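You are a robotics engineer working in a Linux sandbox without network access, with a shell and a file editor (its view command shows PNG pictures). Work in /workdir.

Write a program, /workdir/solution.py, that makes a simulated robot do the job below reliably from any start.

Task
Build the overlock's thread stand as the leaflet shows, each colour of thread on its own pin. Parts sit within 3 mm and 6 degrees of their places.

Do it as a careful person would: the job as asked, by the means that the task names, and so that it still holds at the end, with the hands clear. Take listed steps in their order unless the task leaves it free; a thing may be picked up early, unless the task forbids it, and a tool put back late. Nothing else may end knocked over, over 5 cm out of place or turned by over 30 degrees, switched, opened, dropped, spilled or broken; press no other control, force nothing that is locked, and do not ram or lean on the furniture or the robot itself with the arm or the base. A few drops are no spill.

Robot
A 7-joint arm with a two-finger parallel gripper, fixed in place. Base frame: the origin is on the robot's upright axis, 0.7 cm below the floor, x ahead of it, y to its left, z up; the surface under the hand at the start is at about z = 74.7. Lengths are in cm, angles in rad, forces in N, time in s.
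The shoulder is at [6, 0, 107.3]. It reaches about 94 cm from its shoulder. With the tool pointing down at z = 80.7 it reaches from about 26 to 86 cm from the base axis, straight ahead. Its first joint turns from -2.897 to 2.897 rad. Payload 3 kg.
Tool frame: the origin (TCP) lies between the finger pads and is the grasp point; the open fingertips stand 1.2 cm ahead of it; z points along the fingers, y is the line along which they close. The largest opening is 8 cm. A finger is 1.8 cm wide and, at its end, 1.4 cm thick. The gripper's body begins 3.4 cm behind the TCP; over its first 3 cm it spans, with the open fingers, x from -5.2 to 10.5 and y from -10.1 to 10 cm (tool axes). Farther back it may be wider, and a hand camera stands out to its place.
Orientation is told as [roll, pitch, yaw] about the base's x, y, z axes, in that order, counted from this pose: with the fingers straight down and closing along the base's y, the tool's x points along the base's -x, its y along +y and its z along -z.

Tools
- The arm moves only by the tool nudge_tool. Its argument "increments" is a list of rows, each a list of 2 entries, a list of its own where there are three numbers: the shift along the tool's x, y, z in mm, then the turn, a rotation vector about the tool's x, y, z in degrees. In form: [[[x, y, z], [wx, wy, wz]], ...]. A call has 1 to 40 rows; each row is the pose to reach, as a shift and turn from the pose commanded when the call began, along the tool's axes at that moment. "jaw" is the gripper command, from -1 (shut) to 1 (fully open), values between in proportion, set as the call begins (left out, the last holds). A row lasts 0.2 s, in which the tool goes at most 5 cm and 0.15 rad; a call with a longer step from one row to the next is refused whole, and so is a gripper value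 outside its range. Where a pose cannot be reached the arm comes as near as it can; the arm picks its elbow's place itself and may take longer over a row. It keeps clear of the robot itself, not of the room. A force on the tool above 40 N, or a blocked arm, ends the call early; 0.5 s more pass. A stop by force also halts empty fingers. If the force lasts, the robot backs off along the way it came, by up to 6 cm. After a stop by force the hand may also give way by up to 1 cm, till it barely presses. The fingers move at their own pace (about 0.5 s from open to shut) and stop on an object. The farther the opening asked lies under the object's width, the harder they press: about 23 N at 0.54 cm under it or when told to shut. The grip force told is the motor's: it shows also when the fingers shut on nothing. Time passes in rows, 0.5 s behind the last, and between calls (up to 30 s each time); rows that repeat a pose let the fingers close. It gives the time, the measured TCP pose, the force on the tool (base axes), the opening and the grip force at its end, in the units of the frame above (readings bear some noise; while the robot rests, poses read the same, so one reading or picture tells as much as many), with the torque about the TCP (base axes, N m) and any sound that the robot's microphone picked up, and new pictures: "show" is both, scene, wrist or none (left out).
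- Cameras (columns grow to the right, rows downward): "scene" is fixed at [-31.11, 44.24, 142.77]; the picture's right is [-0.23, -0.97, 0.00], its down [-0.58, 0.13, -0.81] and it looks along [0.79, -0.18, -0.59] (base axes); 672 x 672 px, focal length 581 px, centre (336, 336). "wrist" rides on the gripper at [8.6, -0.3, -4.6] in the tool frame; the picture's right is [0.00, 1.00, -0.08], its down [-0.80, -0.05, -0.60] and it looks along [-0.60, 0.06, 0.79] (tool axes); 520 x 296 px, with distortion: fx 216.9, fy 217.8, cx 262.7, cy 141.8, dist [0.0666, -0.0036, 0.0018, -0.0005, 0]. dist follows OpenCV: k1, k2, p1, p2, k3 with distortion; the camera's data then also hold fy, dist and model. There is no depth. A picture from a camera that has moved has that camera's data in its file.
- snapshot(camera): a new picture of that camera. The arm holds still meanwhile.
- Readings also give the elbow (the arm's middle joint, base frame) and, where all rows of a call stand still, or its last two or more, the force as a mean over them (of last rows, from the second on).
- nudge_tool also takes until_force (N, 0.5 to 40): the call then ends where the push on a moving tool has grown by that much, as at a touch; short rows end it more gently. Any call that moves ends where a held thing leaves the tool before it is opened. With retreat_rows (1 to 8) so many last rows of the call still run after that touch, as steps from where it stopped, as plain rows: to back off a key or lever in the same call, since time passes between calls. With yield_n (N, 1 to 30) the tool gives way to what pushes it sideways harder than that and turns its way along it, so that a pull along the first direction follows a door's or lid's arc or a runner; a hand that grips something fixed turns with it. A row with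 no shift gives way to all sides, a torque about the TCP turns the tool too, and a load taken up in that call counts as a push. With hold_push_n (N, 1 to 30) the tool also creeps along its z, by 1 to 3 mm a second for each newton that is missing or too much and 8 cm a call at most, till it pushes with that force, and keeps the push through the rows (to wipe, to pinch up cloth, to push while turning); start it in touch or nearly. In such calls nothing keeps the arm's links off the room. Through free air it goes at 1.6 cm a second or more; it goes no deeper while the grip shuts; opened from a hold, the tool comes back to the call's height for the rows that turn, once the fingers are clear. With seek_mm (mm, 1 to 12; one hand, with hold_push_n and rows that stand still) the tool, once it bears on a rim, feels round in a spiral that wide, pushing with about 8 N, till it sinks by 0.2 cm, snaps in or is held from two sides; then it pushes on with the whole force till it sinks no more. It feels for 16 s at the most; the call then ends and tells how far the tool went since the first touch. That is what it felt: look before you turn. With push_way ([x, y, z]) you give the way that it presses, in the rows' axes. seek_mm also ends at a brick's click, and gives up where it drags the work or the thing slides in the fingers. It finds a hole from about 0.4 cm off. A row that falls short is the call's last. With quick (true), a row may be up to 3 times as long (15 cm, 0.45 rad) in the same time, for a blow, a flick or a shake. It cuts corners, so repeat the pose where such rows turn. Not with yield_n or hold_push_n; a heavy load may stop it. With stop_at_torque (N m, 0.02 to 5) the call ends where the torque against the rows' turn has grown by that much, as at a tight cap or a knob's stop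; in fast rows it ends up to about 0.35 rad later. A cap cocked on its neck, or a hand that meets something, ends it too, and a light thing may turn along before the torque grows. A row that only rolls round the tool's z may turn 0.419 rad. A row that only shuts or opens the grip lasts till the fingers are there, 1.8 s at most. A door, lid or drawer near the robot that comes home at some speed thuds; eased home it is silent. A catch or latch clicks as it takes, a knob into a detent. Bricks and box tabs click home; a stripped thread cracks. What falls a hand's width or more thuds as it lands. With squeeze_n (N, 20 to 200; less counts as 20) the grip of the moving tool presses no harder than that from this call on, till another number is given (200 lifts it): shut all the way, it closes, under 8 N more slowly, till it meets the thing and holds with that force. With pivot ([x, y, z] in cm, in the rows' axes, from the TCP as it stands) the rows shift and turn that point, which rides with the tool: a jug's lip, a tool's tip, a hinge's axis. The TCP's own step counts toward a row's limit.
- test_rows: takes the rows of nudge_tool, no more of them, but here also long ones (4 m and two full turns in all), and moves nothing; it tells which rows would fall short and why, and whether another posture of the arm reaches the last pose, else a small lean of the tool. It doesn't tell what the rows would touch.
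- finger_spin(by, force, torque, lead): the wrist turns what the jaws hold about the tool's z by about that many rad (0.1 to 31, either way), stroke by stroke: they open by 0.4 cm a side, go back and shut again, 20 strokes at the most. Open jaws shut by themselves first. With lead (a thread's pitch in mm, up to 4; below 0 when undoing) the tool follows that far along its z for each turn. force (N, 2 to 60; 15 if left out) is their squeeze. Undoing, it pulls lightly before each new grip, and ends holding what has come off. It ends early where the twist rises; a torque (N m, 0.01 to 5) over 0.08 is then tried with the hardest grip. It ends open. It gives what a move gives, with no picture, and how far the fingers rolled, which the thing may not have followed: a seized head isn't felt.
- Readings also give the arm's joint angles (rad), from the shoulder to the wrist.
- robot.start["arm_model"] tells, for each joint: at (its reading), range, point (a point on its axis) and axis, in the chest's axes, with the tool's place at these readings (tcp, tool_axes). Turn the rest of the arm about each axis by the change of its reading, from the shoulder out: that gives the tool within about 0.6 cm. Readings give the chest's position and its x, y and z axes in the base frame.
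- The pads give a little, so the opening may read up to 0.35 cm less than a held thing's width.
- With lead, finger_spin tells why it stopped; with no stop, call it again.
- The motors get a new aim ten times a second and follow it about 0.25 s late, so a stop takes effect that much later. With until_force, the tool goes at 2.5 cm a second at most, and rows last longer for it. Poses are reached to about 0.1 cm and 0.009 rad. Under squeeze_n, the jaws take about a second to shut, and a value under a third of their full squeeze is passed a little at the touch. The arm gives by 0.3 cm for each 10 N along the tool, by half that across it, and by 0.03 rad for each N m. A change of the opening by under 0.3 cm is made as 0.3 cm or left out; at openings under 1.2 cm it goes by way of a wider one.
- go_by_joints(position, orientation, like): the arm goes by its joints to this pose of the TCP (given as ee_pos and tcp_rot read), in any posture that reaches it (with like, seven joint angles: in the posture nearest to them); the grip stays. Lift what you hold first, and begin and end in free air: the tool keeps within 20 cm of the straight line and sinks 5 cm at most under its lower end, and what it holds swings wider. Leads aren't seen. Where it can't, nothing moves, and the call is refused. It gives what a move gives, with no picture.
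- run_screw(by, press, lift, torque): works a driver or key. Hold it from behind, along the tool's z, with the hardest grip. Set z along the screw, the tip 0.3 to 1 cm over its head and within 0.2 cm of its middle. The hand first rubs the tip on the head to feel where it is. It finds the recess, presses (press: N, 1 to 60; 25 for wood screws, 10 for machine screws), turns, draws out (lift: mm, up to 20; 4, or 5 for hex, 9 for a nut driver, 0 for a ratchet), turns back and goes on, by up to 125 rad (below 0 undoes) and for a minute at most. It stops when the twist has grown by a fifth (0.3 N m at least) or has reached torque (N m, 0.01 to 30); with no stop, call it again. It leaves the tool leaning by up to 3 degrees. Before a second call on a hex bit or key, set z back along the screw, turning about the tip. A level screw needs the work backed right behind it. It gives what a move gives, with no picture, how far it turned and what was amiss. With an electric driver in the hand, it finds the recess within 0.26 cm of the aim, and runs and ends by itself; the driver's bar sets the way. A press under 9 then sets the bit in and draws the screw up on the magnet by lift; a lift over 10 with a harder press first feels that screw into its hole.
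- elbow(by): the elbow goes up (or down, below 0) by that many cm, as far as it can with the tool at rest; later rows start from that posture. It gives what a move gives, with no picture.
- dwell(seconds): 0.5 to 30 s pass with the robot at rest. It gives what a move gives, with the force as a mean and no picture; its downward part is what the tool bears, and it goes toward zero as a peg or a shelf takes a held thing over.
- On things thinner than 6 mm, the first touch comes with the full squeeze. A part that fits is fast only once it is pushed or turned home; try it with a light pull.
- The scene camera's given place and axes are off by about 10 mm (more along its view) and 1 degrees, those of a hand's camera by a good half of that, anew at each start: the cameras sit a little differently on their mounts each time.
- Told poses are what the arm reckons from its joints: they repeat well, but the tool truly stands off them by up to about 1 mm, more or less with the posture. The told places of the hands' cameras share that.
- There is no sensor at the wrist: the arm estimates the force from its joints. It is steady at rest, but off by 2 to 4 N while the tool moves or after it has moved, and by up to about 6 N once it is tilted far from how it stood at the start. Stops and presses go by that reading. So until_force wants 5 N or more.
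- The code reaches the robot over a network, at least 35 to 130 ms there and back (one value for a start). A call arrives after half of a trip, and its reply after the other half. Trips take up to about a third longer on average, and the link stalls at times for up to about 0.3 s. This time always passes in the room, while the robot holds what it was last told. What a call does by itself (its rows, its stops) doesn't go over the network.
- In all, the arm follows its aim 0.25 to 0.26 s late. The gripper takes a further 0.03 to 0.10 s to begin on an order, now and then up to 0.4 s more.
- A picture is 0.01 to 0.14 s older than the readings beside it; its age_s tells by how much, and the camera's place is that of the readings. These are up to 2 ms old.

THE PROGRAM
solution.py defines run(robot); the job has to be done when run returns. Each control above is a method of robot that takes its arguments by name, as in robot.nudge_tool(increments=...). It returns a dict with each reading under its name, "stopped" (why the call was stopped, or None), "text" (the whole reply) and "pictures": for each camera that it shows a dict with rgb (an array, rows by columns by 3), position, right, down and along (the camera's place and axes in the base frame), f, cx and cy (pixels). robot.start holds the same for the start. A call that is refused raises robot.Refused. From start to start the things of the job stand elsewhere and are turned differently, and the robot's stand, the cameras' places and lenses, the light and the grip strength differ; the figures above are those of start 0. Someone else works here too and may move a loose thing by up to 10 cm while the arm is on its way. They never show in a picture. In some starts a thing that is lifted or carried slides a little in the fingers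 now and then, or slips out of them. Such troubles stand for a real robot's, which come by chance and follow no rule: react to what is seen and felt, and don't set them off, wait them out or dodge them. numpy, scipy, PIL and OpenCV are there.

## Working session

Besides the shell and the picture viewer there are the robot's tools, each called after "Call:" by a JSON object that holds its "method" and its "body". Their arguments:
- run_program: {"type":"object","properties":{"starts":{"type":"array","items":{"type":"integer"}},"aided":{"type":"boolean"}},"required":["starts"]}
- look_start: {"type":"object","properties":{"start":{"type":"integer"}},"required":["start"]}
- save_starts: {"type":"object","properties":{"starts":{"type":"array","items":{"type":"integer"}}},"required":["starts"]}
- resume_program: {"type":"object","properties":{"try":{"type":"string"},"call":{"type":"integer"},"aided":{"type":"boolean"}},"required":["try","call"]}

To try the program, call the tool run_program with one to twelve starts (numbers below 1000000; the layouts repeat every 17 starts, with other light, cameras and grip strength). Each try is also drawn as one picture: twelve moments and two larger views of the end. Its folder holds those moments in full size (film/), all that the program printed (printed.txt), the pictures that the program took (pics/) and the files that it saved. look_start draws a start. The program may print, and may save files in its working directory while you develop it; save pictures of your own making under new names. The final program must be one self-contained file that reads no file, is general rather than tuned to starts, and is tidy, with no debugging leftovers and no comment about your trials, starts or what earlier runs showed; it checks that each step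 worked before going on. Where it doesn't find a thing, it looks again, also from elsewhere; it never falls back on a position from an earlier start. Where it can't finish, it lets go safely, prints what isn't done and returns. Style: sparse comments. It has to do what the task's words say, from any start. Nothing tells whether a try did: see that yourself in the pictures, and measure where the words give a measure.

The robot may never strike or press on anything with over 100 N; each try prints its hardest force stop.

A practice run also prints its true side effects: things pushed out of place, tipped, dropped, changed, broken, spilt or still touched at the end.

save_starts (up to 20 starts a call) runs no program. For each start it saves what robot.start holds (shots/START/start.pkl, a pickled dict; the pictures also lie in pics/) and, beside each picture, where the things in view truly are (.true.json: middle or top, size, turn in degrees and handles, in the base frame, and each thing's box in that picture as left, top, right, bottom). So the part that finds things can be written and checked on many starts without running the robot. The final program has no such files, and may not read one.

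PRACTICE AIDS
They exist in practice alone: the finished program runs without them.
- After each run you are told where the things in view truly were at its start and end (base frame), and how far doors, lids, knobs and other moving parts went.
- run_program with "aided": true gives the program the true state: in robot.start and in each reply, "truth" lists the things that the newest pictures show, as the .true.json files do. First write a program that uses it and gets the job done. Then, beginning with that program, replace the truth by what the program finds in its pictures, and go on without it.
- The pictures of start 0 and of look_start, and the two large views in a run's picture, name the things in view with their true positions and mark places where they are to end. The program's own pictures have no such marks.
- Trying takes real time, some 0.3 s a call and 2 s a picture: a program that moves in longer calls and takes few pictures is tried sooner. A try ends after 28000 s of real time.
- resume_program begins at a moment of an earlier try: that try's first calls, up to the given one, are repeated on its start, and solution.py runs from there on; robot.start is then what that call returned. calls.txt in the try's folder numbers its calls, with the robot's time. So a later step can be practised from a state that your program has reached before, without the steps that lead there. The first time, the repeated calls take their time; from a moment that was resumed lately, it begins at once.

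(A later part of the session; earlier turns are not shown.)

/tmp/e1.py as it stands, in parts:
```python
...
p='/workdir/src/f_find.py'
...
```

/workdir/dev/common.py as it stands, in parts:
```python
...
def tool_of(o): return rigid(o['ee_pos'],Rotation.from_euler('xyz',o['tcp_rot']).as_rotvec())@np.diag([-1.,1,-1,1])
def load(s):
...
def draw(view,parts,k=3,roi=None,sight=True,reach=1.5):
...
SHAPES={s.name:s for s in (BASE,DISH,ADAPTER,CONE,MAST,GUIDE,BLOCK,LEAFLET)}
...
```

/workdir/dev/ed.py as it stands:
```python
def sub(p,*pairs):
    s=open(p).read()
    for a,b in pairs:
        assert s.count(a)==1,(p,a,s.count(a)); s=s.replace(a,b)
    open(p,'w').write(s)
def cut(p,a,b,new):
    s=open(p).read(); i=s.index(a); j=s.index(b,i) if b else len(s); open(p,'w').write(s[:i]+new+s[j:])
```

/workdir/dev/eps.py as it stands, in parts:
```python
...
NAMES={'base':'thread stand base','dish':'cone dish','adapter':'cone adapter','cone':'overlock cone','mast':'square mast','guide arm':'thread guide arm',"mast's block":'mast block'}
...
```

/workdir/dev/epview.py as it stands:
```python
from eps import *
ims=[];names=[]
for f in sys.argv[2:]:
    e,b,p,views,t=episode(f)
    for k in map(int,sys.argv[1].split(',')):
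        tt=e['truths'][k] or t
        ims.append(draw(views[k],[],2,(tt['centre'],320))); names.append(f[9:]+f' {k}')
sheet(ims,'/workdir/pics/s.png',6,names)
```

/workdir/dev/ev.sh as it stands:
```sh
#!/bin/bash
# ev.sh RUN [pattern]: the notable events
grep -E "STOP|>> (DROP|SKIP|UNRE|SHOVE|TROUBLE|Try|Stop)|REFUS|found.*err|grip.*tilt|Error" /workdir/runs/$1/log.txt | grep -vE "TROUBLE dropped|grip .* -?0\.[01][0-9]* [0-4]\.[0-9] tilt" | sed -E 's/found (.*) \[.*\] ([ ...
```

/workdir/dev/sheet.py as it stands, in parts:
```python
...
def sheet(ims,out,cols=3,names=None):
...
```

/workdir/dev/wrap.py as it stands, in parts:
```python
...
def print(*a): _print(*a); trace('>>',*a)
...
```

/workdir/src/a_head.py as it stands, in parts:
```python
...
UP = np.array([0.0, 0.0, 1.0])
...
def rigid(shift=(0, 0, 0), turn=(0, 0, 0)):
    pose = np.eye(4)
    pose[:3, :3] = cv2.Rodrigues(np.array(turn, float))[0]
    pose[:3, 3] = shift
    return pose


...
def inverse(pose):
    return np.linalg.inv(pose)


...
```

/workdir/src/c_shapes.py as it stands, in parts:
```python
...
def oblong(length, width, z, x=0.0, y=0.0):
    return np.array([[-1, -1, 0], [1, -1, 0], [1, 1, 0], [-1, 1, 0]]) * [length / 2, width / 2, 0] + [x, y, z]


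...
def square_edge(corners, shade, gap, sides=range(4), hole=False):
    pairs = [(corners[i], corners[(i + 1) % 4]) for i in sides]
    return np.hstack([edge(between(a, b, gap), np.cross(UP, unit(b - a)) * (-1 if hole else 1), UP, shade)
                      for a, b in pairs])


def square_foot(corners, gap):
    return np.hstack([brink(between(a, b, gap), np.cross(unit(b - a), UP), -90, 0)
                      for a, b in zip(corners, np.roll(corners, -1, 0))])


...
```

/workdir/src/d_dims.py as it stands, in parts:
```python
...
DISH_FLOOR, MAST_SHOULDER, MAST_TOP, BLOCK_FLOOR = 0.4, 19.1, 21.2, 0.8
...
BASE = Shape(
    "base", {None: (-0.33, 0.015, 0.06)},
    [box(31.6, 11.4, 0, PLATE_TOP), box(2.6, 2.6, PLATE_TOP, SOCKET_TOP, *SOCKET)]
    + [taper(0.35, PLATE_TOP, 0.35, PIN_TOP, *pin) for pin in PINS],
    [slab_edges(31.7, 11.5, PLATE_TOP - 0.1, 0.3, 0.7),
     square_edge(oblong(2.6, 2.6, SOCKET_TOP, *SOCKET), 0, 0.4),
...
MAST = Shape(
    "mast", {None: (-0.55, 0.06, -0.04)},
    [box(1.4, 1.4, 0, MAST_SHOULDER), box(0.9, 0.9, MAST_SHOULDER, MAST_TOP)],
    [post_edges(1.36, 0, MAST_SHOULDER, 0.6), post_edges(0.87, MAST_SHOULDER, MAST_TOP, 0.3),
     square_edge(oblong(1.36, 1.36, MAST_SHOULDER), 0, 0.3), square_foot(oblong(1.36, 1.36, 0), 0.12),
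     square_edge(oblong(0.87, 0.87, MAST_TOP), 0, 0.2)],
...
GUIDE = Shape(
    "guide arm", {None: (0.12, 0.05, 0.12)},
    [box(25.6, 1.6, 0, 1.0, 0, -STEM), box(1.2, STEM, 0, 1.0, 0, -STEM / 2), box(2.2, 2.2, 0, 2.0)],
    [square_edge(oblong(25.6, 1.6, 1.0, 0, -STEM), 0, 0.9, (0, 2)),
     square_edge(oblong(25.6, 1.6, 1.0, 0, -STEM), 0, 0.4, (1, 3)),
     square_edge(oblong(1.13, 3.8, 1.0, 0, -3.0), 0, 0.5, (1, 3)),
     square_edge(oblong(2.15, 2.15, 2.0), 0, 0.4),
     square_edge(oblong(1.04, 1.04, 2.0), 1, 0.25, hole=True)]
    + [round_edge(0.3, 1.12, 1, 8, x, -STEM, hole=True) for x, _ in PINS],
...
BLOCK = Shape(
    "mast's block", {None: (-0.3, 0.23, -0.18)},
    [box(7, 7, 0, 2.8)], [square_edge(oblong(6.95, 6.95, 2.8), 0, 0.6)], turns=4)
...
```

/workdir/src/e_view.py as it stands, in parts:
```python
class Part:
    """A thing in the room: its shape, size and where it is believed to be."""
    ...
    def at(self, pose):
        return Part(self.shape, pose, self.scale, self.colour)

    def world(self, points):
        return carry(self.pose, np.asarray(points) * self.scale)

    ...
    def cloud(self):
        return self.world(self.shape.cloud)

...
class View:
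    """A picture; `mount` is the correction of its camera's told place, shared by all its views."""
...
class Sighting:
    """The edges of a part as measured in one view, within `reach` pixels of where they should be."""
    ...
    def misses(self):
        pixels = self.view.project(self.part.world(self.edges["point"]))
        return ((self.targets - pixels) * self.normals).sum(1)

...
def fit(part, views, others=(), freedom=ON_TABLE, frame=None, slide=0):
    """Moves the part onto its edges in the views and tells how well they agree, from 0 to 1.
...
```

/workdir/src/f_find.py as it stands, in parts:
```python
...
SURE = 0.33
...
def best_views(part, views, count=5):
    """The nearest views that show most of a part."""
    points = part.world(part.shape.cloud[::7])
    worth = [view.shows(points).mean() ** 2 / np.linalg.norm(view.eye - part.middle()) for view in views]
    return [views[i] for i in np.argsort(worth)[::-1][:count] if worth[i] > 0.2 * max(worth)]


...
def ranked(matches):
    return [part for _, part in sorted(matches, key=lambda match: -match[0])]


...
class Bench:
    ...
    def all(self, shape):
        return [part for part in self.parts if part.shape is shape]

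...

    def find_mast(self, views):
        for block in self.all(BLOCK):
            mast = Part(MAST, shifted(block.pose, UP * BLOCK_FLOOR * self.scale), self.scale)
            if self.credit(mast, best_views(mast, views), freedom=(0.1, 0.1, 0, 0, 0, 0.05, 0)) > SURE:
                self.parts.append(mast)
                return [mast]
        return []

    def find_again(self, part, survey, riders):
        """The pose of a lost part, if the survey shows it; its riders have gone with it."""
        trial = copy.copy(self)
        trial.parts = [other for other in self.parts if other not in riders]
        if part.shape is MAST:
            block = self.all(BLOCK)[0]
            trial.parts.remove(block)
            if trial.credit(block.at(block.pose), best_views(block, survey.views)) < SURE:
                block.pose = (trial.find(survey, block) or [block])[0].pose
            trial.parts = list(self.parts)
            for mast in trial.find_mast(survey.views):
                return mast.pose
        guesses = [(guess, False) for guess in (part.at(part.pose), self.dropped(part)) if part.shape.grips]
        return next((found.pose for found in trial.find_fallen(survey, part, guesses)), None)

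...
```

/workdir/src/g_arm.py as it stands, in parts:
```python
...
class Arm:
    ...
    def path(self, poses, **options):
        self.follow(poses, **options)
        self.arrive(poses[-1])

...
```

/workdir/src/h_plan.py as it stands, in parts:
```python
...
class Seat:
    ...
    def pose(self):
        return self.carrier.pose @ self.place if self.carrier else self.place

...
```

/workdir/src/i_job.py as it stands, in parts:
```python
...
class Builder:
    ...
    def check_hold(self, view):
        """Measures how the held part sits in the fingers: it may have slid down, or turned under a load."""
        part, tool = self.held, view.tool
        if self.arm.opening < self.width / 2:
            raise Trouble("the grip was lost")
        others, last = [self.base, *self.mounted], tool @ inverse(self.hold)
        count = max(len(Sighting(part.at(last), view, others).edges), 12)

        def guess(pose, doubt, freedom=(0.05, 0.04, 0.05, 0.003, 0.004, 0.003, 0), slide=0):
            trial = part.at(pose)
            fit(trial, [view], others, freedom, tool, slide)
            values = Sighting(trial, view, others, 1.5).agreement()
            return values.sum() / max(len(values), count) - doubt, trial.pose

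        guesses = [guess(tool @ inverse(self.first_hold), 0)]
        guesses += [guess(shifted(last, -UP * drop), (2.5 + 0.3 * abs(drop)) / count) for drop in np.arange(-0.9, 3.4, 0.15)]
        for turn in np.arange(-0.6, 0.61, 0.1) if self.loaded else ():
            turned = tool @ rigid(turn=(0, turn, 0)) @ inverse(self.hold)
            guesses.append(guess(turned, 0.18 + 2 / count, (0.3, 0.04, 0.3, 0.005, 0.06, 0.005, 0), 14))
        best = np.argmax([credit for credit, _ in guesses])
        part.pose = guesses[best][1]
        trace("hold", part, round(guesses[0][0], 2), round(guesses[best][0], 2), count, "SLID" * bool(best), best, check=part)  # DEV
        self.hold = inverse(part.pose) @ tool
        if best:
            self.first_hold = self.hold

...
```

View /workdir/pics/s.png

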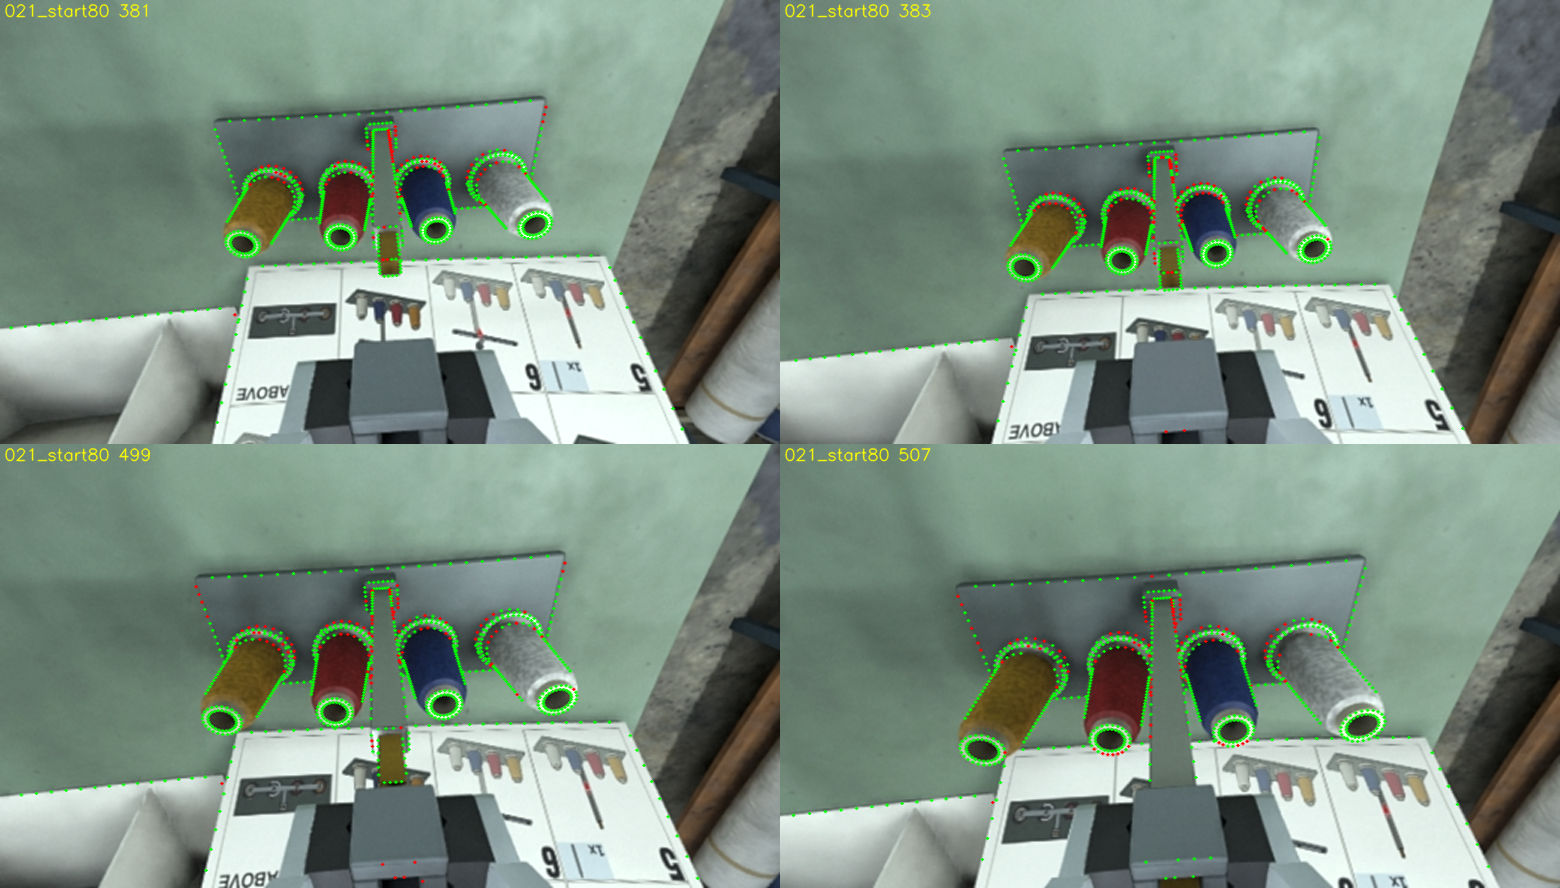

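```bash
cd /workdir/dev; cat > mkholds.py <<'E'
# collects, for each grip, the looks with the part in the hand
from common import *
import os
for d in sorted(sum([glob.glob(f'/workdir/runs/{p}*') for p in sys.argv[1:]],[])):
    run=d.split('/')[-1]; st,L=pickle.load(open(d+'/log.pkl','rb')); S=pickle.load(open(d+'/states.pkl','rb')); out=[]; prev=None
    for i,s in S.items():
        if s is None or isinstance(L[i-1][2],str) or 'wrist' not in L[i-1][2]['pictures']: continue
        if s['held'] is None: prev=(i,s); cur=None; continue
        if cur is None:
            g=[j for j in range(prev[0],i) if L[j][1].get('jaw')==-1][0]; x=s['parts'][s['held']]
            near=min((y for y in prev[1]['parts'] if y[0]==x[0]),key=lambda y:np.linalg.norm(y[1][:2,3]-L[g][2]['ee_pos'][:2]))
            cur=dict(run=run,i=i,name=x[0],pose=near[1],tool=tool_of(L[g][2]),looks=[]); out.append(cur)
        s=dict(s); s['spots']=None
        if len(cur['looks'])<5: cur['looks'].append((i,s,L[i-1][2]))
    os.makedirs('/workdir/holds',exist_ok=True); pickle.dump(out,open(f'/workdir/holds/{run}.pkl','wb'))
E
python mkholds.py 016 018 019 021; cat > holdtest2.py <<'E'
from eps import *
class A: pass
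E=collections.defaultdict(list); info=[None]
def tr(*a,**k): info[0]=a[2:]
common.trace=tr
for f in sorted(glob.glob('/workdir/holds/*.pkl')):
    for e in pickle.load(open(f,'rb')):
        if e['name'] not in sys.argv[1].split(',') and sys.argv[1]!='all': continue
        B=Builder.__new__(Builder); B.arm=A(); s=e['looks'][0][1]
        hold=inverse(e['pose'])@e['tool']; hold=hold@rigid((0,(inverse(hold)@s['hold'])[1,3],0)); B.hold=B.first_hold=hold; B.width=s['width']
        for n,(i,s,o) in enumerate(e['looks']):
            if 'truth' not in o: continue
            P=[Part(SHAPES[a],p.copy(),sc,c) for a,p,sc,c,m,l in s['parts']]; p=B.held=P[s['held']]; B.base=[q for q in P if q.shape is BASE][0]; B.mounted=[q for q,x in zip(P,s['parts']) if x[4]]
            B.loaded=n>1 or p.shape is GUIDE or e['pose'][2,2]<.9; B.arm.opening=o['gripper_width']
            try: B.check_hold(View(o['pictures']['wrist'],s['mount'].copy(),tool_of(o),o['gripper_width']))
            except Trouble: break
            m=p.world((p.shape.cloud.max(0)+p.shape.cloud.min(0))/2); c=[t for t in o['truth'] if t['name']==NAMES[e['name']] and np.linalg.norm(t['centre']-m)<4]
            if not c: continue
            t=c[0]; err=m-t['centre']; dt=np.degrees(np.arccos(min(1,p.pose[2,2])))-t['tilt']; E[e['name']].append([*err,dt,info[0][0],info[0][2]])
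            if np.abs(err).max()>.3 or abs(dt)>2 or info[0][-1] or info[0][0]<.4: print(e['run'],i,p,*info[0],err.round(2),round(dt,1))
for k,v in E.items(): v=np.array(v); print(k,len(v),v.mean(0).round(2),v.std(0).round(2),v.min(0)[-2:])
E
python holdtest2.py "guide arm"; python - <<'E'
from ed import sub
sub('/workdir/src/d_dims.py',('''     square_edge(oblong(2.15, 2.15, 2.0), 0, 0.4),
''','''     square_edge(oblong(2.15, 2.15, 2.0), 0, 0.3), square_foot(oblong(2.15, 2.15, 0), 0.15),
'''))
E
echo; python holdtest2.py "guide arm"
```

```text
016_start21 432 guide arm 0.37 0.62 81 SLID 36 [ 0.14 -0.    0.13] -0.1
018_start40 394 guide arm 0.36 0.61 38 SLID 6 [-0.07  0.12 -0.03] 0.0
018_start50 295 guide arm 0.45 0.45 46  0 [-0.02 -0.05  0.07] -3.8
018_start50 298 guide arm 0.48 0.48 46  0 [-0.04  0.01  0.14] -3.9
018_start50 496 guide arm 0.68 0.68 48 SLID 7 [-0.04 -0.04 -0.02] -1.0
018_start50 586 guide arm 0.5 0.61 46 SLID 7 [-0.07 -0.03 -0.05] -1.4
019_start50 904 guide arm 0.4 0.54 12 SLID 8 [ 0.02  0.01 -0.13] 0.2
019_start57 463 guide arm 0.75 0.78 81 SLID 8 [ 0.05  0.09 -0.01] 0.1
021_start80 499 guide arm 0.0 0.32 12 SLID 35 [0.08 0.15 0.26] 6.9
021_start80 507 guide arm 0.0 0.0 12  0 [0.14 0.1  0.24] 7.2
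guide arm 187 [ 0.    0.01 -0.04  0.17  0.67 50.88] [ 0.06  0.05  0.06  0.85  0.11 18.47] [ 0. 12.]

016_start21 432 guide arm 0.39 0.53 88 SLID 8 [ 0.12 -0.02  0.07] -1.4
018_start40 394 guide arm 0.33 0.63 41 SLID 6 [-0.06  0.13 -0.03] 0.2
018_start46 405 guide arm 0.68 0.7 41 SLID 7 [ 0.09  0.05 -0.09] 0.4
018_start50 295 guide arm 0.43 0.43 68  0 [-0.05 -0.12  0.03] -3.9
018_start50 298 guide arm 0.48 0.48 68  0 [-0.09 -0.08  0.09] -3.9
018_start50 316 guide arm 0.58 0.58 70 SLID 7 [-0.07 -0.01 -0.1 ] 0.5
018_start50 586 guide arm 0.56 0.62 68 SLID 7 [-0.1  -0.09 -0.08] -1.4
018_start50 820 guide arm 0.59 0.61 68 SLID 7 [-0.08 -0.03 -0.09] 0.5
019_start50 904 guide arm 0.72 0.73 27 SLID 8 [-0.02 -0.04 -0.15] 0.1
019_start57 463 guide arm 0.69 0.73 107 SLID 7 [ 0.05  0.09 -0.01] 0.1
021_start80 383 guide arm 0.52 0.54 26 SLID 35 [ 0.03 -0.05  0.29] -5.6
021_start80 385 guide arm 0.86 0.86 26  0 [ 0.02 -0.06  0.34] -5.5
021_start80 392 guide arm 0.83 0.83 25  0 [ 0.08 -0.03  0.3 ] -6.3
021_start80 399 guide arm 0.77 0.77 29  0 [ 0.04 -0.03  0.32] -5.4
guide arm 187 [-0.01 -0.01 -0.05 -0.    0.66 63.91] [ 0.07  0.06  0.08  0.98  0.09 18.13] [ 0.33 21.  ]
```

```bash
cd /workdir/dev; cat > t.py <<'E'
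from eps import *
ims=[];names=[]
for run in ('021_start80','019_start50','018_start46','021_start63'):
  for e in [e for e in pickle.load(open(f'/workdir/holds/{run}.pkl','rb')) if e['name']=='guide arm'][-2:]:
    i,s,o=e['looks'][1]; x=s['parts'][s['held']]; v=View(o['pictures']['wrist'],s['mount'].copy(),tool_of(o),o['gripper_width'])
    hold=inverse(e['pose'])@e['tool']; hold=hold@rigid((0,(inverse(hold)@s['hold'])[1,3],0))
    p=Part(GUIDE,v.tool@inverse(hold),x[2]); S=Sighting(p,v,[],4)
    print(run,i,[(g,int((S.edges['group']==g).sum()),np.median(S.misses()[S.edges['group']==g]).round(1)) for g in np.unique(S.edges['group'])])
    ims.append(draw(v,[p],4,(p.world((0,0,1)),400))); names.append(run)
    for turn in (-.2,-.1,0,.1):
        q=p.at(v.tool@rigid(turn=(0,turn,0))@inverse(hold)); c=fit(q,[v],[],(0.3, 0.04, 0.3, 0.005, 0.06, 0.005, 0),v.tool,14)
        d=inverse(v.tool)@q.pose@hold; print('   ',turn,round(c,2),d[:3,3],round(d[0,2],3))
sheet(ims,'/workdir/pics/s.png',3,names)
E
python t.py | sed 's/np.[a-z0-9]*//g'
```

```text
021_start80 383 [((3), 7, (1.8)), ((4), 14, (-1.3)), ((5), 5, (0.2))]
    -0.2 0.44 [-0.213 -0.012  0.163] -0.241
    -0.1 0.8 [ 0.072 -0.009 -0.124] -0.104
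    0 0.69 [-0.272  0.008  0.132] 0.008
    0.1 0.48 [ 0.292 -0.003 -0.085] 0.081
021_start80 499 [((3), 7, (-0.8)), ((4), 14, (2.0))]
    -0.2 0.48 [0.117 0.001 0.074] -0.18
    -0.1 0.85 [ 0.271 -0.    -0.09 ] -0.1
    0 0.7 [-0.116 -0.03   0.175] 0.034
    0.1 0.65 [-0.265 -0.023  0.286] 0.105
019_start50 885 [((0), 32, (0.1)), ((2), 2, (0.3)), ((7), 8, (0.6)), ((8), 8, (0.1))]
    -0.2 0.39 [-0.186  0.053 -0.408] -0.188
    -0.1 0.8 [-0.004 -0.001 -0.011] -0.009
    0 0.8 [-0.002 -0.002 -0.008] -0.007
    0.1 0.57 [ 0.023 -0.004  0.094] 0.03
019_start50 906 [((3), 7, (1.9)), ((4), 14, (1.6)), ((5), 5, (-4.1))]
    -0.2 0.53 [ 0.179 -0.011 -0.008] -0.21
    -0.1 0.84 [-0.112  0.034  0.165] -0.016
    0 0.85 [-0.152  0.037  0.198] -0.007
    0.1 0.61 [0.071 0.029 0.182] 0.11
018_start46 405 [((0), 3, (-0.5)), ((1), 1, (-0.4)), ((3), 7, (-0.9)), ((4), 14, (-2.1)), ((5), 16, (0.3))]
    -0.2 0.65 [-0.242  0.008  0.113] -0.247
    -0.1 0.77 [-0.169  0.002  0.015] -0.084
    0 0.83 [-0.239  0.006  0.063] -0.009
    0.1 0.51 [ 0.001 -0.021 -0.087] 0.096
021_start63 395 [((0), 9, (-0.4)), ((1), 3, (0.5)), ((2), 6, (0.2)), ((3), 14, (-0.5)), ((4), 14, (-0.8)), ((5), 16, (-0.2)), ((6), 6, (0.4))]
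    -0.2 0.52 [-0.034 -0.005  0.039] -0.167
    -0.1 0.65 [-0.16 -0.01  0.1 ] -0.049
    0 0.77 [-0.1   -0.007  0.051] -0.01
    0.1 0.45 [ 0.103  0.01  -0.122] 0.106
```

View /workdir/pics/s.png

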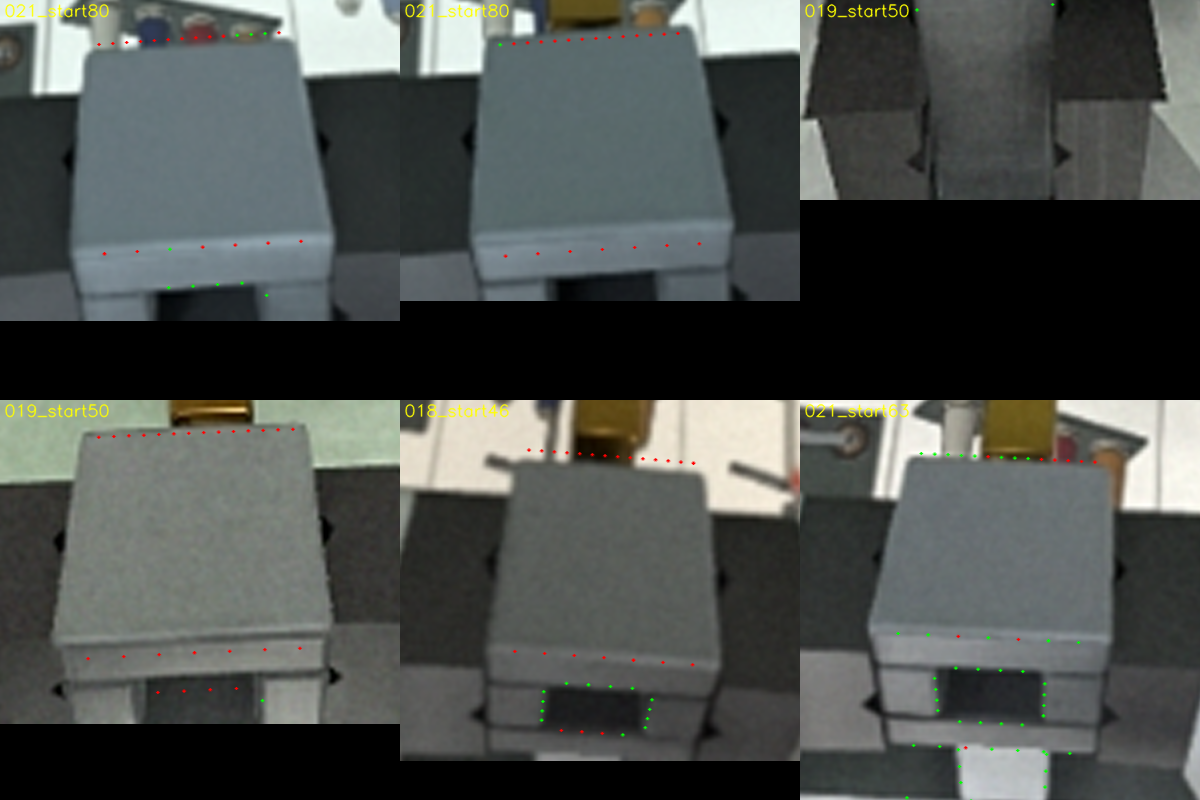

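```bash
cd /workdir/dev; python - <<'E'
from ed import sub
sub('/workdir/src/i_job.py',('''        count = max(len(Sighting(part.at(last), view, others).edges), 12)
''','''        sighting = Sighting(part.at(last), view, others)
        count = max(len(sighting.edges), 12)
'''),('if self.loaded else ():','if self.loaded and sighting.share > 0.25 else ():'),
('"SLID" * bool(best), best, check','round(sighting.share, 2), "SLID" * bool(best), best, check'))
sub('holdtest2.py',(' or info[0][-1] or info[0][0]<.4',' or info[0][-1]>29 or info[0][3]<.25'))
E
(python holdtest2.py "guide arm,mast,dish" > /tmp/h1.txt 2>&1 &); timeout 570 python holdtest2.py adapter,cone > /tmp/h2.txt 2>&1; cat /tmp/h1.txt /tmp/h2.txt | cut -c1-130 | awk '{k=$1" "$3; if(c[k]++<2) print}' | head -70
```

```text
016_start21 103 dish 0.33 0.47 78 0.83 SLID 37 [ 0.12 -0.02  0.08] -0.4
016_start22 158 dish 0.34 0.43 57 0.61 SLID 9 [ 0.08 -0.02 -0.22] -4.7
016_start24 83 dish 0.24 0.25 86 0.92 SLID 37 [0.03 0.08 0.  ] 0.1
016_start27 83 dish 0.12 0.38 77 0.83 SLID 37 [ 0.05 -0.11 -0.06] 0.1
016_start29 382 guide arm 0.77 0.77 37 0.22  0 [ 0.05  0.02 -0.1 ] 0.3
016_start29 384 guide arm 0.68 0.68 40 0.24  0 [ 0.09 -0.   -0.07] 0.3
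018_start40 366 mast 0.77 0.8 69 0.56 SLID 16 [-0.2  -0.03  0.99] 0.6
018_start40 368 mast 0.87 0.87 73 0.59  0 [-0.28 -0.06  1.  ] -0.8
018_start41 98 dish 0.33 0.36 88 0.94 SLID 36 [-0.   -0.07 -0.02] -0.2
018_start46 413 guide arm 0.52 0.52 28 0.17  0 [ 0.1   0.1  -0.08] 0.4
018_start49 120 dish 0.69 0.69 14 0.15  0 [ 0.13 -0.05  0.12] 0.1
018_start50 295 guide arm 0.43 0.43 68 0.41  0 [-0.05 -0.12  0.03] -3.9
018_start50 298 guide arm 0.48 0.48 68 0.41  0 [-0.09 -0.08  0.09] -3.9
019_start49 124 dish 0.64 0.64 12 0.13  0 [ 0.11 -0.03  0.14] 0.2
019_start50 769 mast 0.64 0.72 22 0.26 SLID 9 [-0.02 -0.05 -0.34] -0.0
019_start50 904 guide arm 0.72 0.73 27 0.16 SLID 8 [-0.02 -0.04 -0.15] 0.1
019_start50 906 guide arm 0.82 0.82 29 0.17  0 [-0.11 -0.09 -0.1 ] 0.1
019_start53 683 mast 0.69 0.69 83 0.67  0 [-0.52  0.64 -0.04] -4.8
019_start53 686 mast 0.6 0.6 83 0.67  0 [-0.56  0.59 -0.03] -5.5
019_start57 76 dish 0.41 0.44 86 0.91 SLID 37 [ 0.11 -0.02  0.12] -0.4
021_start64 455 guide arm 0.66 0.66 39 0.23  0 [-0.01 -0.01  0.03] 0.3
021_start64 457 guide arm 0.63 0.63 40 0.24  0 [0.01 0.01 0.04] 0.2
021_start69 173 dish 0.16 0.16 85 0.91 SLID 14 [ 0.19 -0.16 -0.58] -12.9
021_start69 175 dish 0.16 0.18 86 0.91 SLID 3 [ 0.25 -0.16  0.02] -12.9
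021_start80 381 guide arm 0.57 0.57 27 0.16  0 [ 0.1   0.04 -0.04] 0.2
021_start80 383 guide arm 0.52 0.52 26 0.16  0 [ 0.06  0.01 -0.1 ] 0.2
dish 527 [ 0.02 -0.01 -0.02  0.    0.54 72.06] [ 0.06  0.06  0.07  0.89  0.11 14.58] [ 0.04 12.  ]
mast 176 [-0.   -0.05 -0.03  0.16  0.76 89.02] [ 0.09  0.1   0.17  0.62  0.09 23.98] [ 0.47 22.  ]
guide arm 187 [-0.   -0.01 -0.06  0.12  0.66 63.89] [ 0.07  0.06  0.06  0.5   0.09 18.16] [ 0.33 21.  ]
016_start21 325 yellow cone 0.64 0.64 36 0.36  0 [ 0.04 -0.02  0.35] 0.2
016_start22 175 adapter 0.69 0.69 14 0.24  0 [ 0.03 -0.08 -0.03] 0.1
016_start22 177 adapter 0.72 0.72 14 0.24  0 [ 0.04 -0.04 -0.05] 0.1
016_start23 187 adapter 0.77 0.77 12 0.17  0 [ 0.1  -0.07  0.05] 0.1
016_start23 205 adapter 0.49 0.49 13 0.22  0 [ 0.03 -0.03  0.05] 0.1
016_start23 350 white cone 0.5 0.5 36 0.36  0 [ 0.03 -0.08  0.3 ] -0.9
016_start23 354 white cone 0.51 0.51 32 0.32  0 [-0.07 -0.06  0.32] 0.2
016_start25 201 adapter 0.41 0.55 14 0.24 SLID 10 [ 0.05 -0.01  0.12] 0.1
016_start25 213 adapter 0.62 0.62 12 0.14  0 [ 0.05 -0.    0.13] -0.9
016_start27 216 adapter 0.55 0.55 14 0.24  0 [ 0.   -0.01 -0.03] 0.1
016_start27 222 adapter 0.53 0.53 13 0.22  0 [ 0.08 -0.05  0.04] 0.1
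018_start45 188 adapter 0.73 0.73 12 0.19  0 [-0.01  0.01 -0.09] 0.3
018_start45 227 adapter 0.59 0.59 14 0.24  0 [-0.02  0.04 -0.11] 0.3
018_start49 176 adapter 0.66 0.66 12 0.16  0 [0.08 0.02 0.13] 0.2
018_start49 199 adapter 0.74 0.74 12 0.14  0 [0.09 0.02 0.12] 0.2
018_start50 200 adapter 0.5 0.53 14 0.24 SLID 8 [-0.04  0.02  0.01] 0.0
019_start49 247 adapter 0.76 0.76 12 0.16  0 [ 0.01 -0.01  0.11] 0.1
019_start49 266 adapter 0.39 0.53 18 0.31 SLID 11 [ 0.   -0.1  -0.54] 0.3
019_start49 452 blue cone 0.6 0.65 14 0.29 SLID 33 [-0.95 -0.09  0.02] 15.4
019_start49 457 blue cone 0.91 0.91 16 0.17  0 [-0.96 -0.08 -0.21] -14.9
019_start50 401 adapter 0.46 0.46 14 0.24  0 [-0.    0.02  0.08] 0.2
019_start50 403 adapter 0.53 0.53 13 0.22  0 [0.04 0.06 0.02] 0.2
019_start53 391 adapter 0.54 0.54 37 0.64 SLID 5 [0.07 0.   0.31] -1.5
019_start54 334 adapter 0.48 0.48 13 0.22  0 [ 0.07 -0.02 -0.16] 0.3
019_start56 248 adapter 0.64 0.64 14 0.24  0 [-0.08 -0.   -0.15] 0.2
019_start56 271 adapter 0.51 0.52 14 0.24 SLID 9 [-0.04 -0.02  0.01] 0.1
021_start64 187 adapter 0.64 0.64 14 0.24  0 [-0.04 -0.   -0.01] 0.1
021_start64 189 adapter 0.58 0.58 14 0.24  0 [-0.03  0.07 -0.02] 0.2
021_start67 189 adapter 0.51 0.51 14 0.24  0 [-0.09  0.06 -0.02] 0.2
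021_start70 169 adapter 0.69 0.69 12 0.21  0 [ 0.08  0.1  -0.07] 0.2
021_start70 171 adapter 0.47 0.47 12 0.21  0 [ 0.05  0.13 -0.  ] 0.2
021_start83 170 adapter 0.62 0.62 12 0.14  0 [0.05 0.01 0.01] 0.3
021_start83 193 adapter 0.7 0.7 12 0.14  0 [ 0.06 -0.03  0.01] 0.0
adapter 521 [ 0.02 -0.01 -0.01  0.06  0.64 28.69] [ 0.06  0.06  0.1   0.38  0.11 11.37] [ 0. 12.]
cone 425 [ 0.   -0.02 -0.02  0.03  0.72 38.9 ] [0.1  0.05 0.09 1.31 0.1  9.99] [ 0.35 12.  ]
```

```bash
cd /workdir; sed -i 's/if self.loaded and sighting.share > 0.25 else ():/if self.loaded and sighting.share * count > 10 else ():/' src/i_job.py; awk '$1>=140 && $1<=200' runs/021_start69/log.txt | grep -v "seen base" | cut -c1-130; awk '$1>=358 && $1<=385' runs/018_start40/log.txt | grep mast | cut -c1-130;  awk '$1>=660 && $1<=760' runs/019_start53/log.txt | grep -E "mast|>>" | cut -c1-130
```

```text
143 hold dish 0.54 0.54 88  0 | err [ 0.16 -0.1  -0.  ] tilt 0.2/0
145 hold dish 0.57 0.57 88  0 | err [ 0.12 -0.07 -0.07] tilt 0.1/0
146 enter dish -0.01 [ 1.4  0.9 -0.1] [0. 0. 0.]
149 hold dish 0.54 0.54 81  0 | err [ 0.09 -0.1  -0.11] tilt 0.2/0
149 down dish 3.27 [ 0.02 -0.02 -0.05] 0.004 [ 1.9  2.2 -0.3]
153 seen dish 0.87 [ 0.04 -0.  ] | err [ 0.11 -0.08 -0.03] tilt 0.0/0
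158 seen dish 0.26 [0.83 0.09] | err [-0.45 -0.35  0.44] tilt 12.8/0
161 seen dish 0.55 [1.33 0.37] | err [ 0.06 -0.07  0.44] tilt 12.8/0
161 seen dish 0.85 [ 0.   -0.06] | err [ 0.13 -0.04 -0.05] tilt 0.0/0
165 seen dish 0.37 [-0.02  0.07] | err [0.04 0.   0.44] tilt 12.8/0
165 seen dish 0.85 [ 0.01 -0.04] | err [ 0.13 -0.02 -0.05] tilt 0.0/0
168 grip dish -0.08 3.1 tilt 13
173 hold dish 0.16 0.16 85 SLID 15 | err [ 0.12 -0.12 -0.7 ] tilt 0.1/13
175 hold dish 0.2 0.2 86  0 | err [ 0.13 -0.07 -0.7 ] tilt 0.2/13
177 hold dish 0.22 0.22 86  0 | err [ 0.12 -0.02 -0.76] tilt 0.1/13
178 enter dish -0.05 [1.5 0.  0.5] [0. 0. 0.]
181 hold dish 0.21 0.41 78 SLID 33 | err [ 0.12 -0.03 -0.07] tilt 12.3/13
181 down dish 2.39 [ 0.24 -0.15  0.66] 0.215 [2.2 0.2 0.2]
186 hold dish 0.5 0.5 85  0 | err [ 0.12 -0.05 -0.08] tilt 0.5/2
188 hold dish 0.45 0.45 85  0 | err [ 0.14 -0.05 -0.03] tilt 0.2/1
189 enter dish 0.05 [ 1.3  1.1 -0.5] [0.07 0.   0.  ]
192 hold dish 0.53 0.53 78  0 | err [ 0.13 -0.12 -0.05] tilt 0.1/1
192 down dish 2.89 [ 0.06 -0.02 -0.01] 0.003 [ 2.   1.4 -0.1]
196 seen dish 0.85 [ 0.02 -0.02] | err [ 0.09 -0.02 -0.03] tilt 0.0/0
358 seen mast 0.68 [-0.01 -0.01] | err [-0.17  0.12 -0.  ] tilt 0.0/0 yaw 0.5
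361 grip mast -0.03 0.1 tilt 0
366 hold mast 0.79 0.8 69 SLID 18 | err [-0.17  0.    0.75] tilt 0.5/0 yaw 0.5
368 hold mast 0.84 0.84 79  0 | err [-0.25 -0.04  0.81] tilt 0.1/1 yaw -0.0
370 hold mast 0.8 0.8 79  0 | err [-0.26  0.    0.8 ] tilt 0.2/0 yaw -0.0
374 enter mast 0.0 [-1.1  1.1  0.4] [0. 0. 0.]
378 hold mast 0.72 0.73 62 SLID 13 | err [-0.15  0.07  0.01] tilt 0.1/0 yaw -0.2
378 down mast 0 [ 0.01 -0.02  0.  ] 0.002 [-3.   0.  -1.1]
382 seen mast 0.77 [ 0.   -0.04] | err [-0.16  0.04  0.  ] tilt 0.0/0 yaw 0.6
672 seen mast 0.27 [ 0.29 -0.02] | err [-0.49 -0.27 -0.03] tilt 0.0/5 yaw -1.6
677 seen mast 0.5 [-0.07  0.  ] | err [-0.85 -0.25 -0.03] tilt 0.0/5 yaw -0.2
680 grip mast -0.04 0.1 tilt 0
683 hold mast 0.67 0.67 83  0 | err [-0.55  0.66 -0.08] tilt 0.1/5 yaw 0.1
686 hold mast 0.59 0.59 83  0 | err [-0.58  0.61 -0.02] tilt 0.4/6 yaw 0.1
686 down mast 0 [ 0.01  0.04 -0.04] 0.007 [0.4 0.1 0.9]
690 seen mast 0.37 [ 0.11 -0.1 ] | err [-7.65  8.15  9.72] tilt 0.0/90 yaw 0.2
737 seen mast 0.34 [ 0.24 -0.22] | err [-7.41  7.92  9.72] tilt 0.0/90 yaw 1.4
740 grip mast -1.37 0.1 tilt 0
742 >> TROUBLE the grip on the mast failed
742 >> The mast is not where it should be.
748 found mast [ 52.85 -50.36  75.08] 0.52 4 | err [ 0.15 -0.16  0.48] tilt 91.5/90 yaw 0.8
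756 found mast [ 52.75 -50.28  74.55] 0.56 6 | err [ 0.05 -0.08 -0.05] tilt 90.0/90 yaw 0.5
```

```bash
cd /workdir; python - <<'E'
import sys; sys.path.insert(0,'dev')
from ed import sub,cut
cut('src/f_find.py','    def find_mast(self','    def find_again','''    def find_mast(self, views):
        """Adds the mast if it stands in its block, upright or leaning on the hole's walls."""
        matches = []
        for block, x, y in itertools.product(self.all(BLOCK), (0, -0.08, 0.08), (0, -0.08, 0.08)):
            mast = Part(MAST, block.pose @ rigid(UP * BLOCK_FLOOR * self.scale, (x, y, 0)), self.scale)
            leans = bool(x or y)
            freedom = (0.1, 0.1, 0, 0.02 * leans, 0.02 * leans, 0.05, 0)
            credit = self.credit(mast, best_views(mast, views), freedom=freedom, slide=4 * leans) - 0.1 * leans
            if credit > SURE:
                matches.append((credit, mast))
        self.parts += ranked(matches)[:1]
        return ranked(matches)[:1]

''')
E
cd dev; python eps.py 021_start64 021_start65 021_start69 021_start73 021_start82 021_start63; timeout 550 python eptest.py mast 3,7
```

```text
01620_0395 mast 102 3: 0.08 -0.0 c0.51 2s | 7: 0.07 0.1 c0.52 6s
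01622_0391 mast 86 3: 0.26 -0.0 c0.45 4s | 7: 0.25 -0.3 c0.43 8s
01714_0839 mast 97 3: NONE | 7: 0.11 -0.5 c0.47 8s
01726_0538 mast 90 3: 0.18 -0.2 c0.52 2s | 7: 0.18 -0.5 c0.44 5s
01726_0597 mast 90 3: 0.33 0.2 c0.56 3s | 7: 0.18 0.2 c0.51 5s
01728_0754 mast 90 3: 0.29 -0.3 c0.57 3s | 7: 0.12 0.2 c0.55 5s
01733_0606 mast 0 3: 0.08 0.1 c0.48 3s
01734_0605 mast 0 3: 0.13 0.2 c0.48 3s | 7: 0.13 0.1 c0.45 7s
01734_0635 mast 0 3: 0.13 0.1 c0.48 3s
01734_0656 mast 90 3: 0.23 -0.0 c0.56 3s | 7: 0.20 -0.1 c0.51 9s
01735_0546 mast 0 3: 0.22 0.1 c0.53 4s
01736_0534 mast 90 3: NONE | 7: 0.12 0.0 c0.49 8s
01736_0576 mast 90 
01949_0611 mast 90 3: WRONG 0.50 1.0 c0.49 5s
01949_0617 mast 90 3: 0.23 1.7 c0.52 2s
01949_0663 mast 90 
01950_0613 mast 87 3: NONE
01950_0625 mast 87 3: 0.19 -0.3 c0.49 2s
01950_0645 mast 87 3: 0.28 -0.5 c0.48 3s
01950_0651 mast 87 3: 0.16 -0.0 c0.51 2s
01950_0678 mast 90 3: 0.19 -0.1 c0.53 3s
01950_0685 mast 90 3: 0.16 -0.1 c0.49 2s
01950_0708 mast 90 3: 0.14 -0.1 c0.54 4s
01950_0715 mast 90 3: 0.15 -0.0 c0.54 2s
01950_0734 mast 90 3: 0.27 0.5 c0.51 4s
01950_0740 mast 90 3: 0.17 0.3 c0.52 2s
01950_0790 mast 90 3: 0.28 0.1 c0.49 4s
01950_0796 mast 90 3: 0.25 0.6 c0.49 2s
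01952_0615 mast 0 3: 0.17 0.0 c0.49 0s
01952_0635 mast 0 3: 0.14 0.5 c0.49 6s
01952_0654 mast 90 3: 0.18 -0.1 c0.5 5s
01952_0660 mast 90 3: 0.22 0.1 c0.5 2s
01952_0680 mast 90 3: 0.24 -0.3 c0.52 5s
01952_0686 mast 90 3: 0.19 -0.1 c0.5 2s
01953_0744 mast 90 3: WRONG 0.53 1.5 c0.52 6s
01953_0750 mast 90 3: 0.12 -0.0 c0.56 4s
01953_0774 mast 90 3: 0.20 -0.4 c0.54 5s
01953_0780 mast 90 3: 0.12 0.1 c0.55 5s
01953_0805 mast 90 3: 0.13 0.5 c0.54 6s
01953_0811 mast 90 3: 0.18 -0.2 c0.53 4s
01953_0834 mast 90 3: 0.17 -0.7 c0.48 5s
01953_0840 mast 90 3: 0.22 0.4 c0.53 5s
01954_0584 mast 6 3: 0.10 0.2 c0.53 0s
01954_0596 mast 6 
01956_0617 mast 0 3: 0.13 0.0 c0.46 5s
01956_0638 mast 0 3: 0.11 0.1 c0.48 4s
01956_0658 mast 0 3: 0.12 0.1 c0.48 3s
01957_0837 mast 0 3: 0.08 0.2 c0.52 4s
01957_0858 mast 90 3: 0.08 0.6 c0.48 6s
01957_0864 mast 90 3: 0.16 0.0 c0.51 5s
01957_0886 mast 90 3: 0.08 -0.1 c0.48 6s
01957_0892 mast 90 3: 0.19 -0.1 c0.5 5s
02173_0277 mast 0 3: 0.10 0.0 c0.5 0s
5 of 59
```

```bash
cd /workdir; dev/ev.sh 019_start57 | head -12; ls eps | grep 019_start57 | tr '\n' ' '; grep -l "no room to set" runs/019*/log.txt; grep -B8 "TROUBLE there is no room to set" runs/019*/log.txt | grep -v "seen" | cut -c6-150; cat dev/drop.py
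```

```text
97 >> DROP dish 0.83
107 found dish 0.64 ok tilt 11.5/13
115 found dish 0.72 ok tilt 12.8/13
168 >> UNREACHABLE
168 >> SKIP dish [{'name': 'cone dish', 'centre': [47.7, 44.8, 77.5], 'size': [5.9, 5.9, 1.0], 'yaw': -178.0, 'tilt': 15, 'foot_top_z': [75.9, 79.1]},
210 >> DROP adapter 0.43
220 found adapter 0.72 ok tilt 94.0/94
232 found adapter 0.73 ok tilt 94.0/94
246 >> DROP adapter 0.57
256 found adapter 0.75 ok tilt 94.0/94
264 found adapter 0.66 ok tilt 94.0/94
384 grip adapter -0.1 7.8 tilt 8
019_start57_0103.pkl 019_start57_0109.pkl 019_start57_0216.pkl 019_start57_0224.pkl 019_start57_0252.pkl 019_start57_0258.pkl 019_start57_0475.pkl 019_start57_0481.pkl 019_start57_0497.pkl 019_start57_0503.pkl 019_start57_0618.pkl 019_start57_0685.pkl 019_start57_0693.pkl 019_start57_0765.pkl 019_start57_0771.pkl 019_start57_0837.pkl 019_start57_0858.pkl 019_start57_0864.pkl 019_start57_0886.pkl 019_start57_0892.pkl 019_start57_0946.pkl 019_start57_0956.pkl runs/019_start50/log.txt
runs/019_start52/log.txt
019_start50/log.txt-327 >> The adapter is not where it should be.
019_start50/log.txt-333 found adapter [19.05 40.55 74.49] 0.83 15 | err [-0.05 -0.05 -0.01] tilt 94.0/94
019_start50/log.txt-341 found adapter [19.06 40.53 74.43] 0.79 12 | err [-0.04 -0.07 -0.07] tilt 94.0/94
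019_start50/log.txt-348 grip adapter -0.05 5.6 tilt -19
019_start50/log.txt-354 hold adapter 0.52 0.54 34 SLID 5 | err [0.   0.03 0.18] tilt 0.1/0
019_start50/log.txt:354 >> TROUBLE there is no room to set the adapter down

019_start52/log.txt-323 enter adapter 0.04 [ 0.1 -1.7  0.1] [0. 0. 0.]
019_start52/log.txt-326 hold adapter 0.45 0.45 28  0 | err [-0.01 -0.04 -0.11] tilt 0.0/0
019_start52/log.txt-326 down adapter 0.88 [-0.02 -0.02 -0.1 ] 0.001 [-0.9 -2.2  2.2]
019_start52/log.txt-339 grip adapter -0.06 5.3 tilt -19
019_start52/log.txt-345 hold adapter 0.6 0.62 31 SLID 5 | err [-0.08 -0.02  0.15] tilt 0.2/0
019_start52/log.txt:345 >> TROUBLE there is no room to set the adapter down


# ---- practice harness: lets go of parts on the way, to exercise the recovery
_CHANCE={'dish':.3,'adapter':.3,'cone':.5,'mast':1,'guide arm':1}; _MOST={'dish':2,'adapter':2,'cone':3,'mast':3,'guide arm':1}
_RNG=[None]; _DROPS=collections.Counter()
_travel=Builder.travel; _put=Builder.put
def _put2(b,seat):
    if _RNG[0] is None: _RNG[0]=np.random.default_rng(int(abs(b.centre).sum()*1e4))
    n=b.held.shape.name
    b._drop=bool(seat.carrier) and _DROPS[n]<_MOST[n] and _RNG[0].random()<_CHANCE[n]
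    return _put(b,seat)
def _travel2(b,stop):
    if not (b.held and getattr(b,'_drop',0)): return _travel(b,stop)
    b._drop=False; _DROPS[b.held.shape.name]+=1; r=_RNG[0]; arm=b.arm; share=r.uniform(0.05,.9)
    if b.held.shape is MAST and _DROPS['mast']!=2:
        arm.line(shifted(arm.aim,(*r.normal(size=2)*.25,r.uniform(0,8)))); arm.jaws(b.width+.5); trace('>> DROP',b.held,'lift'); arm.jaws(0)
        raise Trouble('dropped')
    def swing(q):
        del arm.swing
        p0=arm.aim[:3,3].copy(); arm.swing(arm.q+share*(q-arm.q))
        way=unit(unit((arm.aim[:3,3]-p0)*[1,1,0])*.3+r.normal(size=3)*[1,1,0])
        goal=rigid(turn=np.cross(UP,way)*r.uniform(0,.05 if b.held.shape is MAST else .2))@arm.aim; goal[:3,3]=arm.aim[:3,3]
        arm.line(goal); arm.jaws(b.width+.5); trace('>> DROP',b.held,round(share,2)); arm.jaws(0)
        raise Trouble('dropped')
    arm.swing=swing
    try: _travel(b,stop)
    finally: arm.__dict__.pop('swing',None)
Builder.travel=_travel2; Builder.put=_put2
MOST_MOVES=70
def _skip(b,part):
    trace('>> SKIP',part,[t for t in _TRUTH[0] if t['name']==_NAMES[part.shape.name] and (t['tilt']>3 or part.shape in (MAST,GUIDE))])
    seat=b.seats[CONE][b.threads.index(part.colour)] if part.shape is CONE else b.free_seats(part.shape)[0]
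    b.mounted={part:seat,**b.mounted}
_search=Builder.search; _make_room=Builder.make_room
def _search2(b,part):
    try: _search(b,part)
    except DeadEnd:
        if part.shape in (MAST,GUIDE,BASE): raise
        b.lost.remove(part); b.bench.parts.append(part); seen={}
        for n,k,o in _LOG[-70:]:
            for t in o['truth'] if not isinstance(o,str) and o.get('pictures') else ():
                if t['name']==_NAMES[part.shape.name] and min(np.linalg.norm(p.middle()-t['centre']) for p in b.bench.all(part.shape) if p is not part)>1: seen=t
        part.pose=upright(np.array(seen.get('centre',[0,-90,0]))-UP*part.shape.height/2); _skip(b,part)
def _make_room2(b,seats):
    try: _make_room(b,seats)
    except DeadEnd:
        part=list(seats)[0]
        if part.shape in (MAST,GUIDE): raise
        trace('>> UNREACHABLE'); _skip(b,part)
Builder.search=_search2; Builder.make_room=_make_room2
```

```bash
cd /workdir/dev; cat topview.py; (timeout 560 python stuck.py 019_start5[2-7],021 > /tmp/s1.txt 2>&1 &) ; timeout 200 python stuck.py 019_start57_0109; python epview.py 0,1,2 019_start57_0109 019_start56_0733
```

```text
from stuck import *
def top(b,p,name):
    k=4; im=np.full((480,480,3),255,np.uint8); c=b.all(BASE)[0].middle()
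    def px(P): P=(np.atleast_2d(P)-c)[:,:2]*k; return np.int32(np.column_stack([240+P[:,0],240-P[:,1]]))
    for q in px(b.spots): cv2.circle(im,tuple(q),1,(150,220,150),-1)
    for o in b.parts:
        for q,z in zip(px(o.cloud()),o.cloud()[:,2]-b.table): cv2.circle(im,tuple(q),1,(0,0,255) if o is p else (int(min(255,z*12)),60,60),-1)
    cv2.circle(im,tuple(px(np.array([6,0,0]))[0]),80*k,(200,0,200),1)
    return im
ims=[];names=sys.argv[1:]
for n in names:
    e,b,p,views,t=episode(n.replace('_','_start',1)); p.pose=e['pose']; b.parts.append(p); B=builder_of(e,b)
    ims.append(top(b,p,n)); op=b.openings(p); print(n,len(op),np.round(op[:6],0)[:,:2].tolist() if op else '')
sheet(ims,'/workdir/pics/s.png',4,names)
019_start57_0109 dish 13 in base axes [-7.2 -2.4  2.5]
  DEAD the dish can't be reached
```

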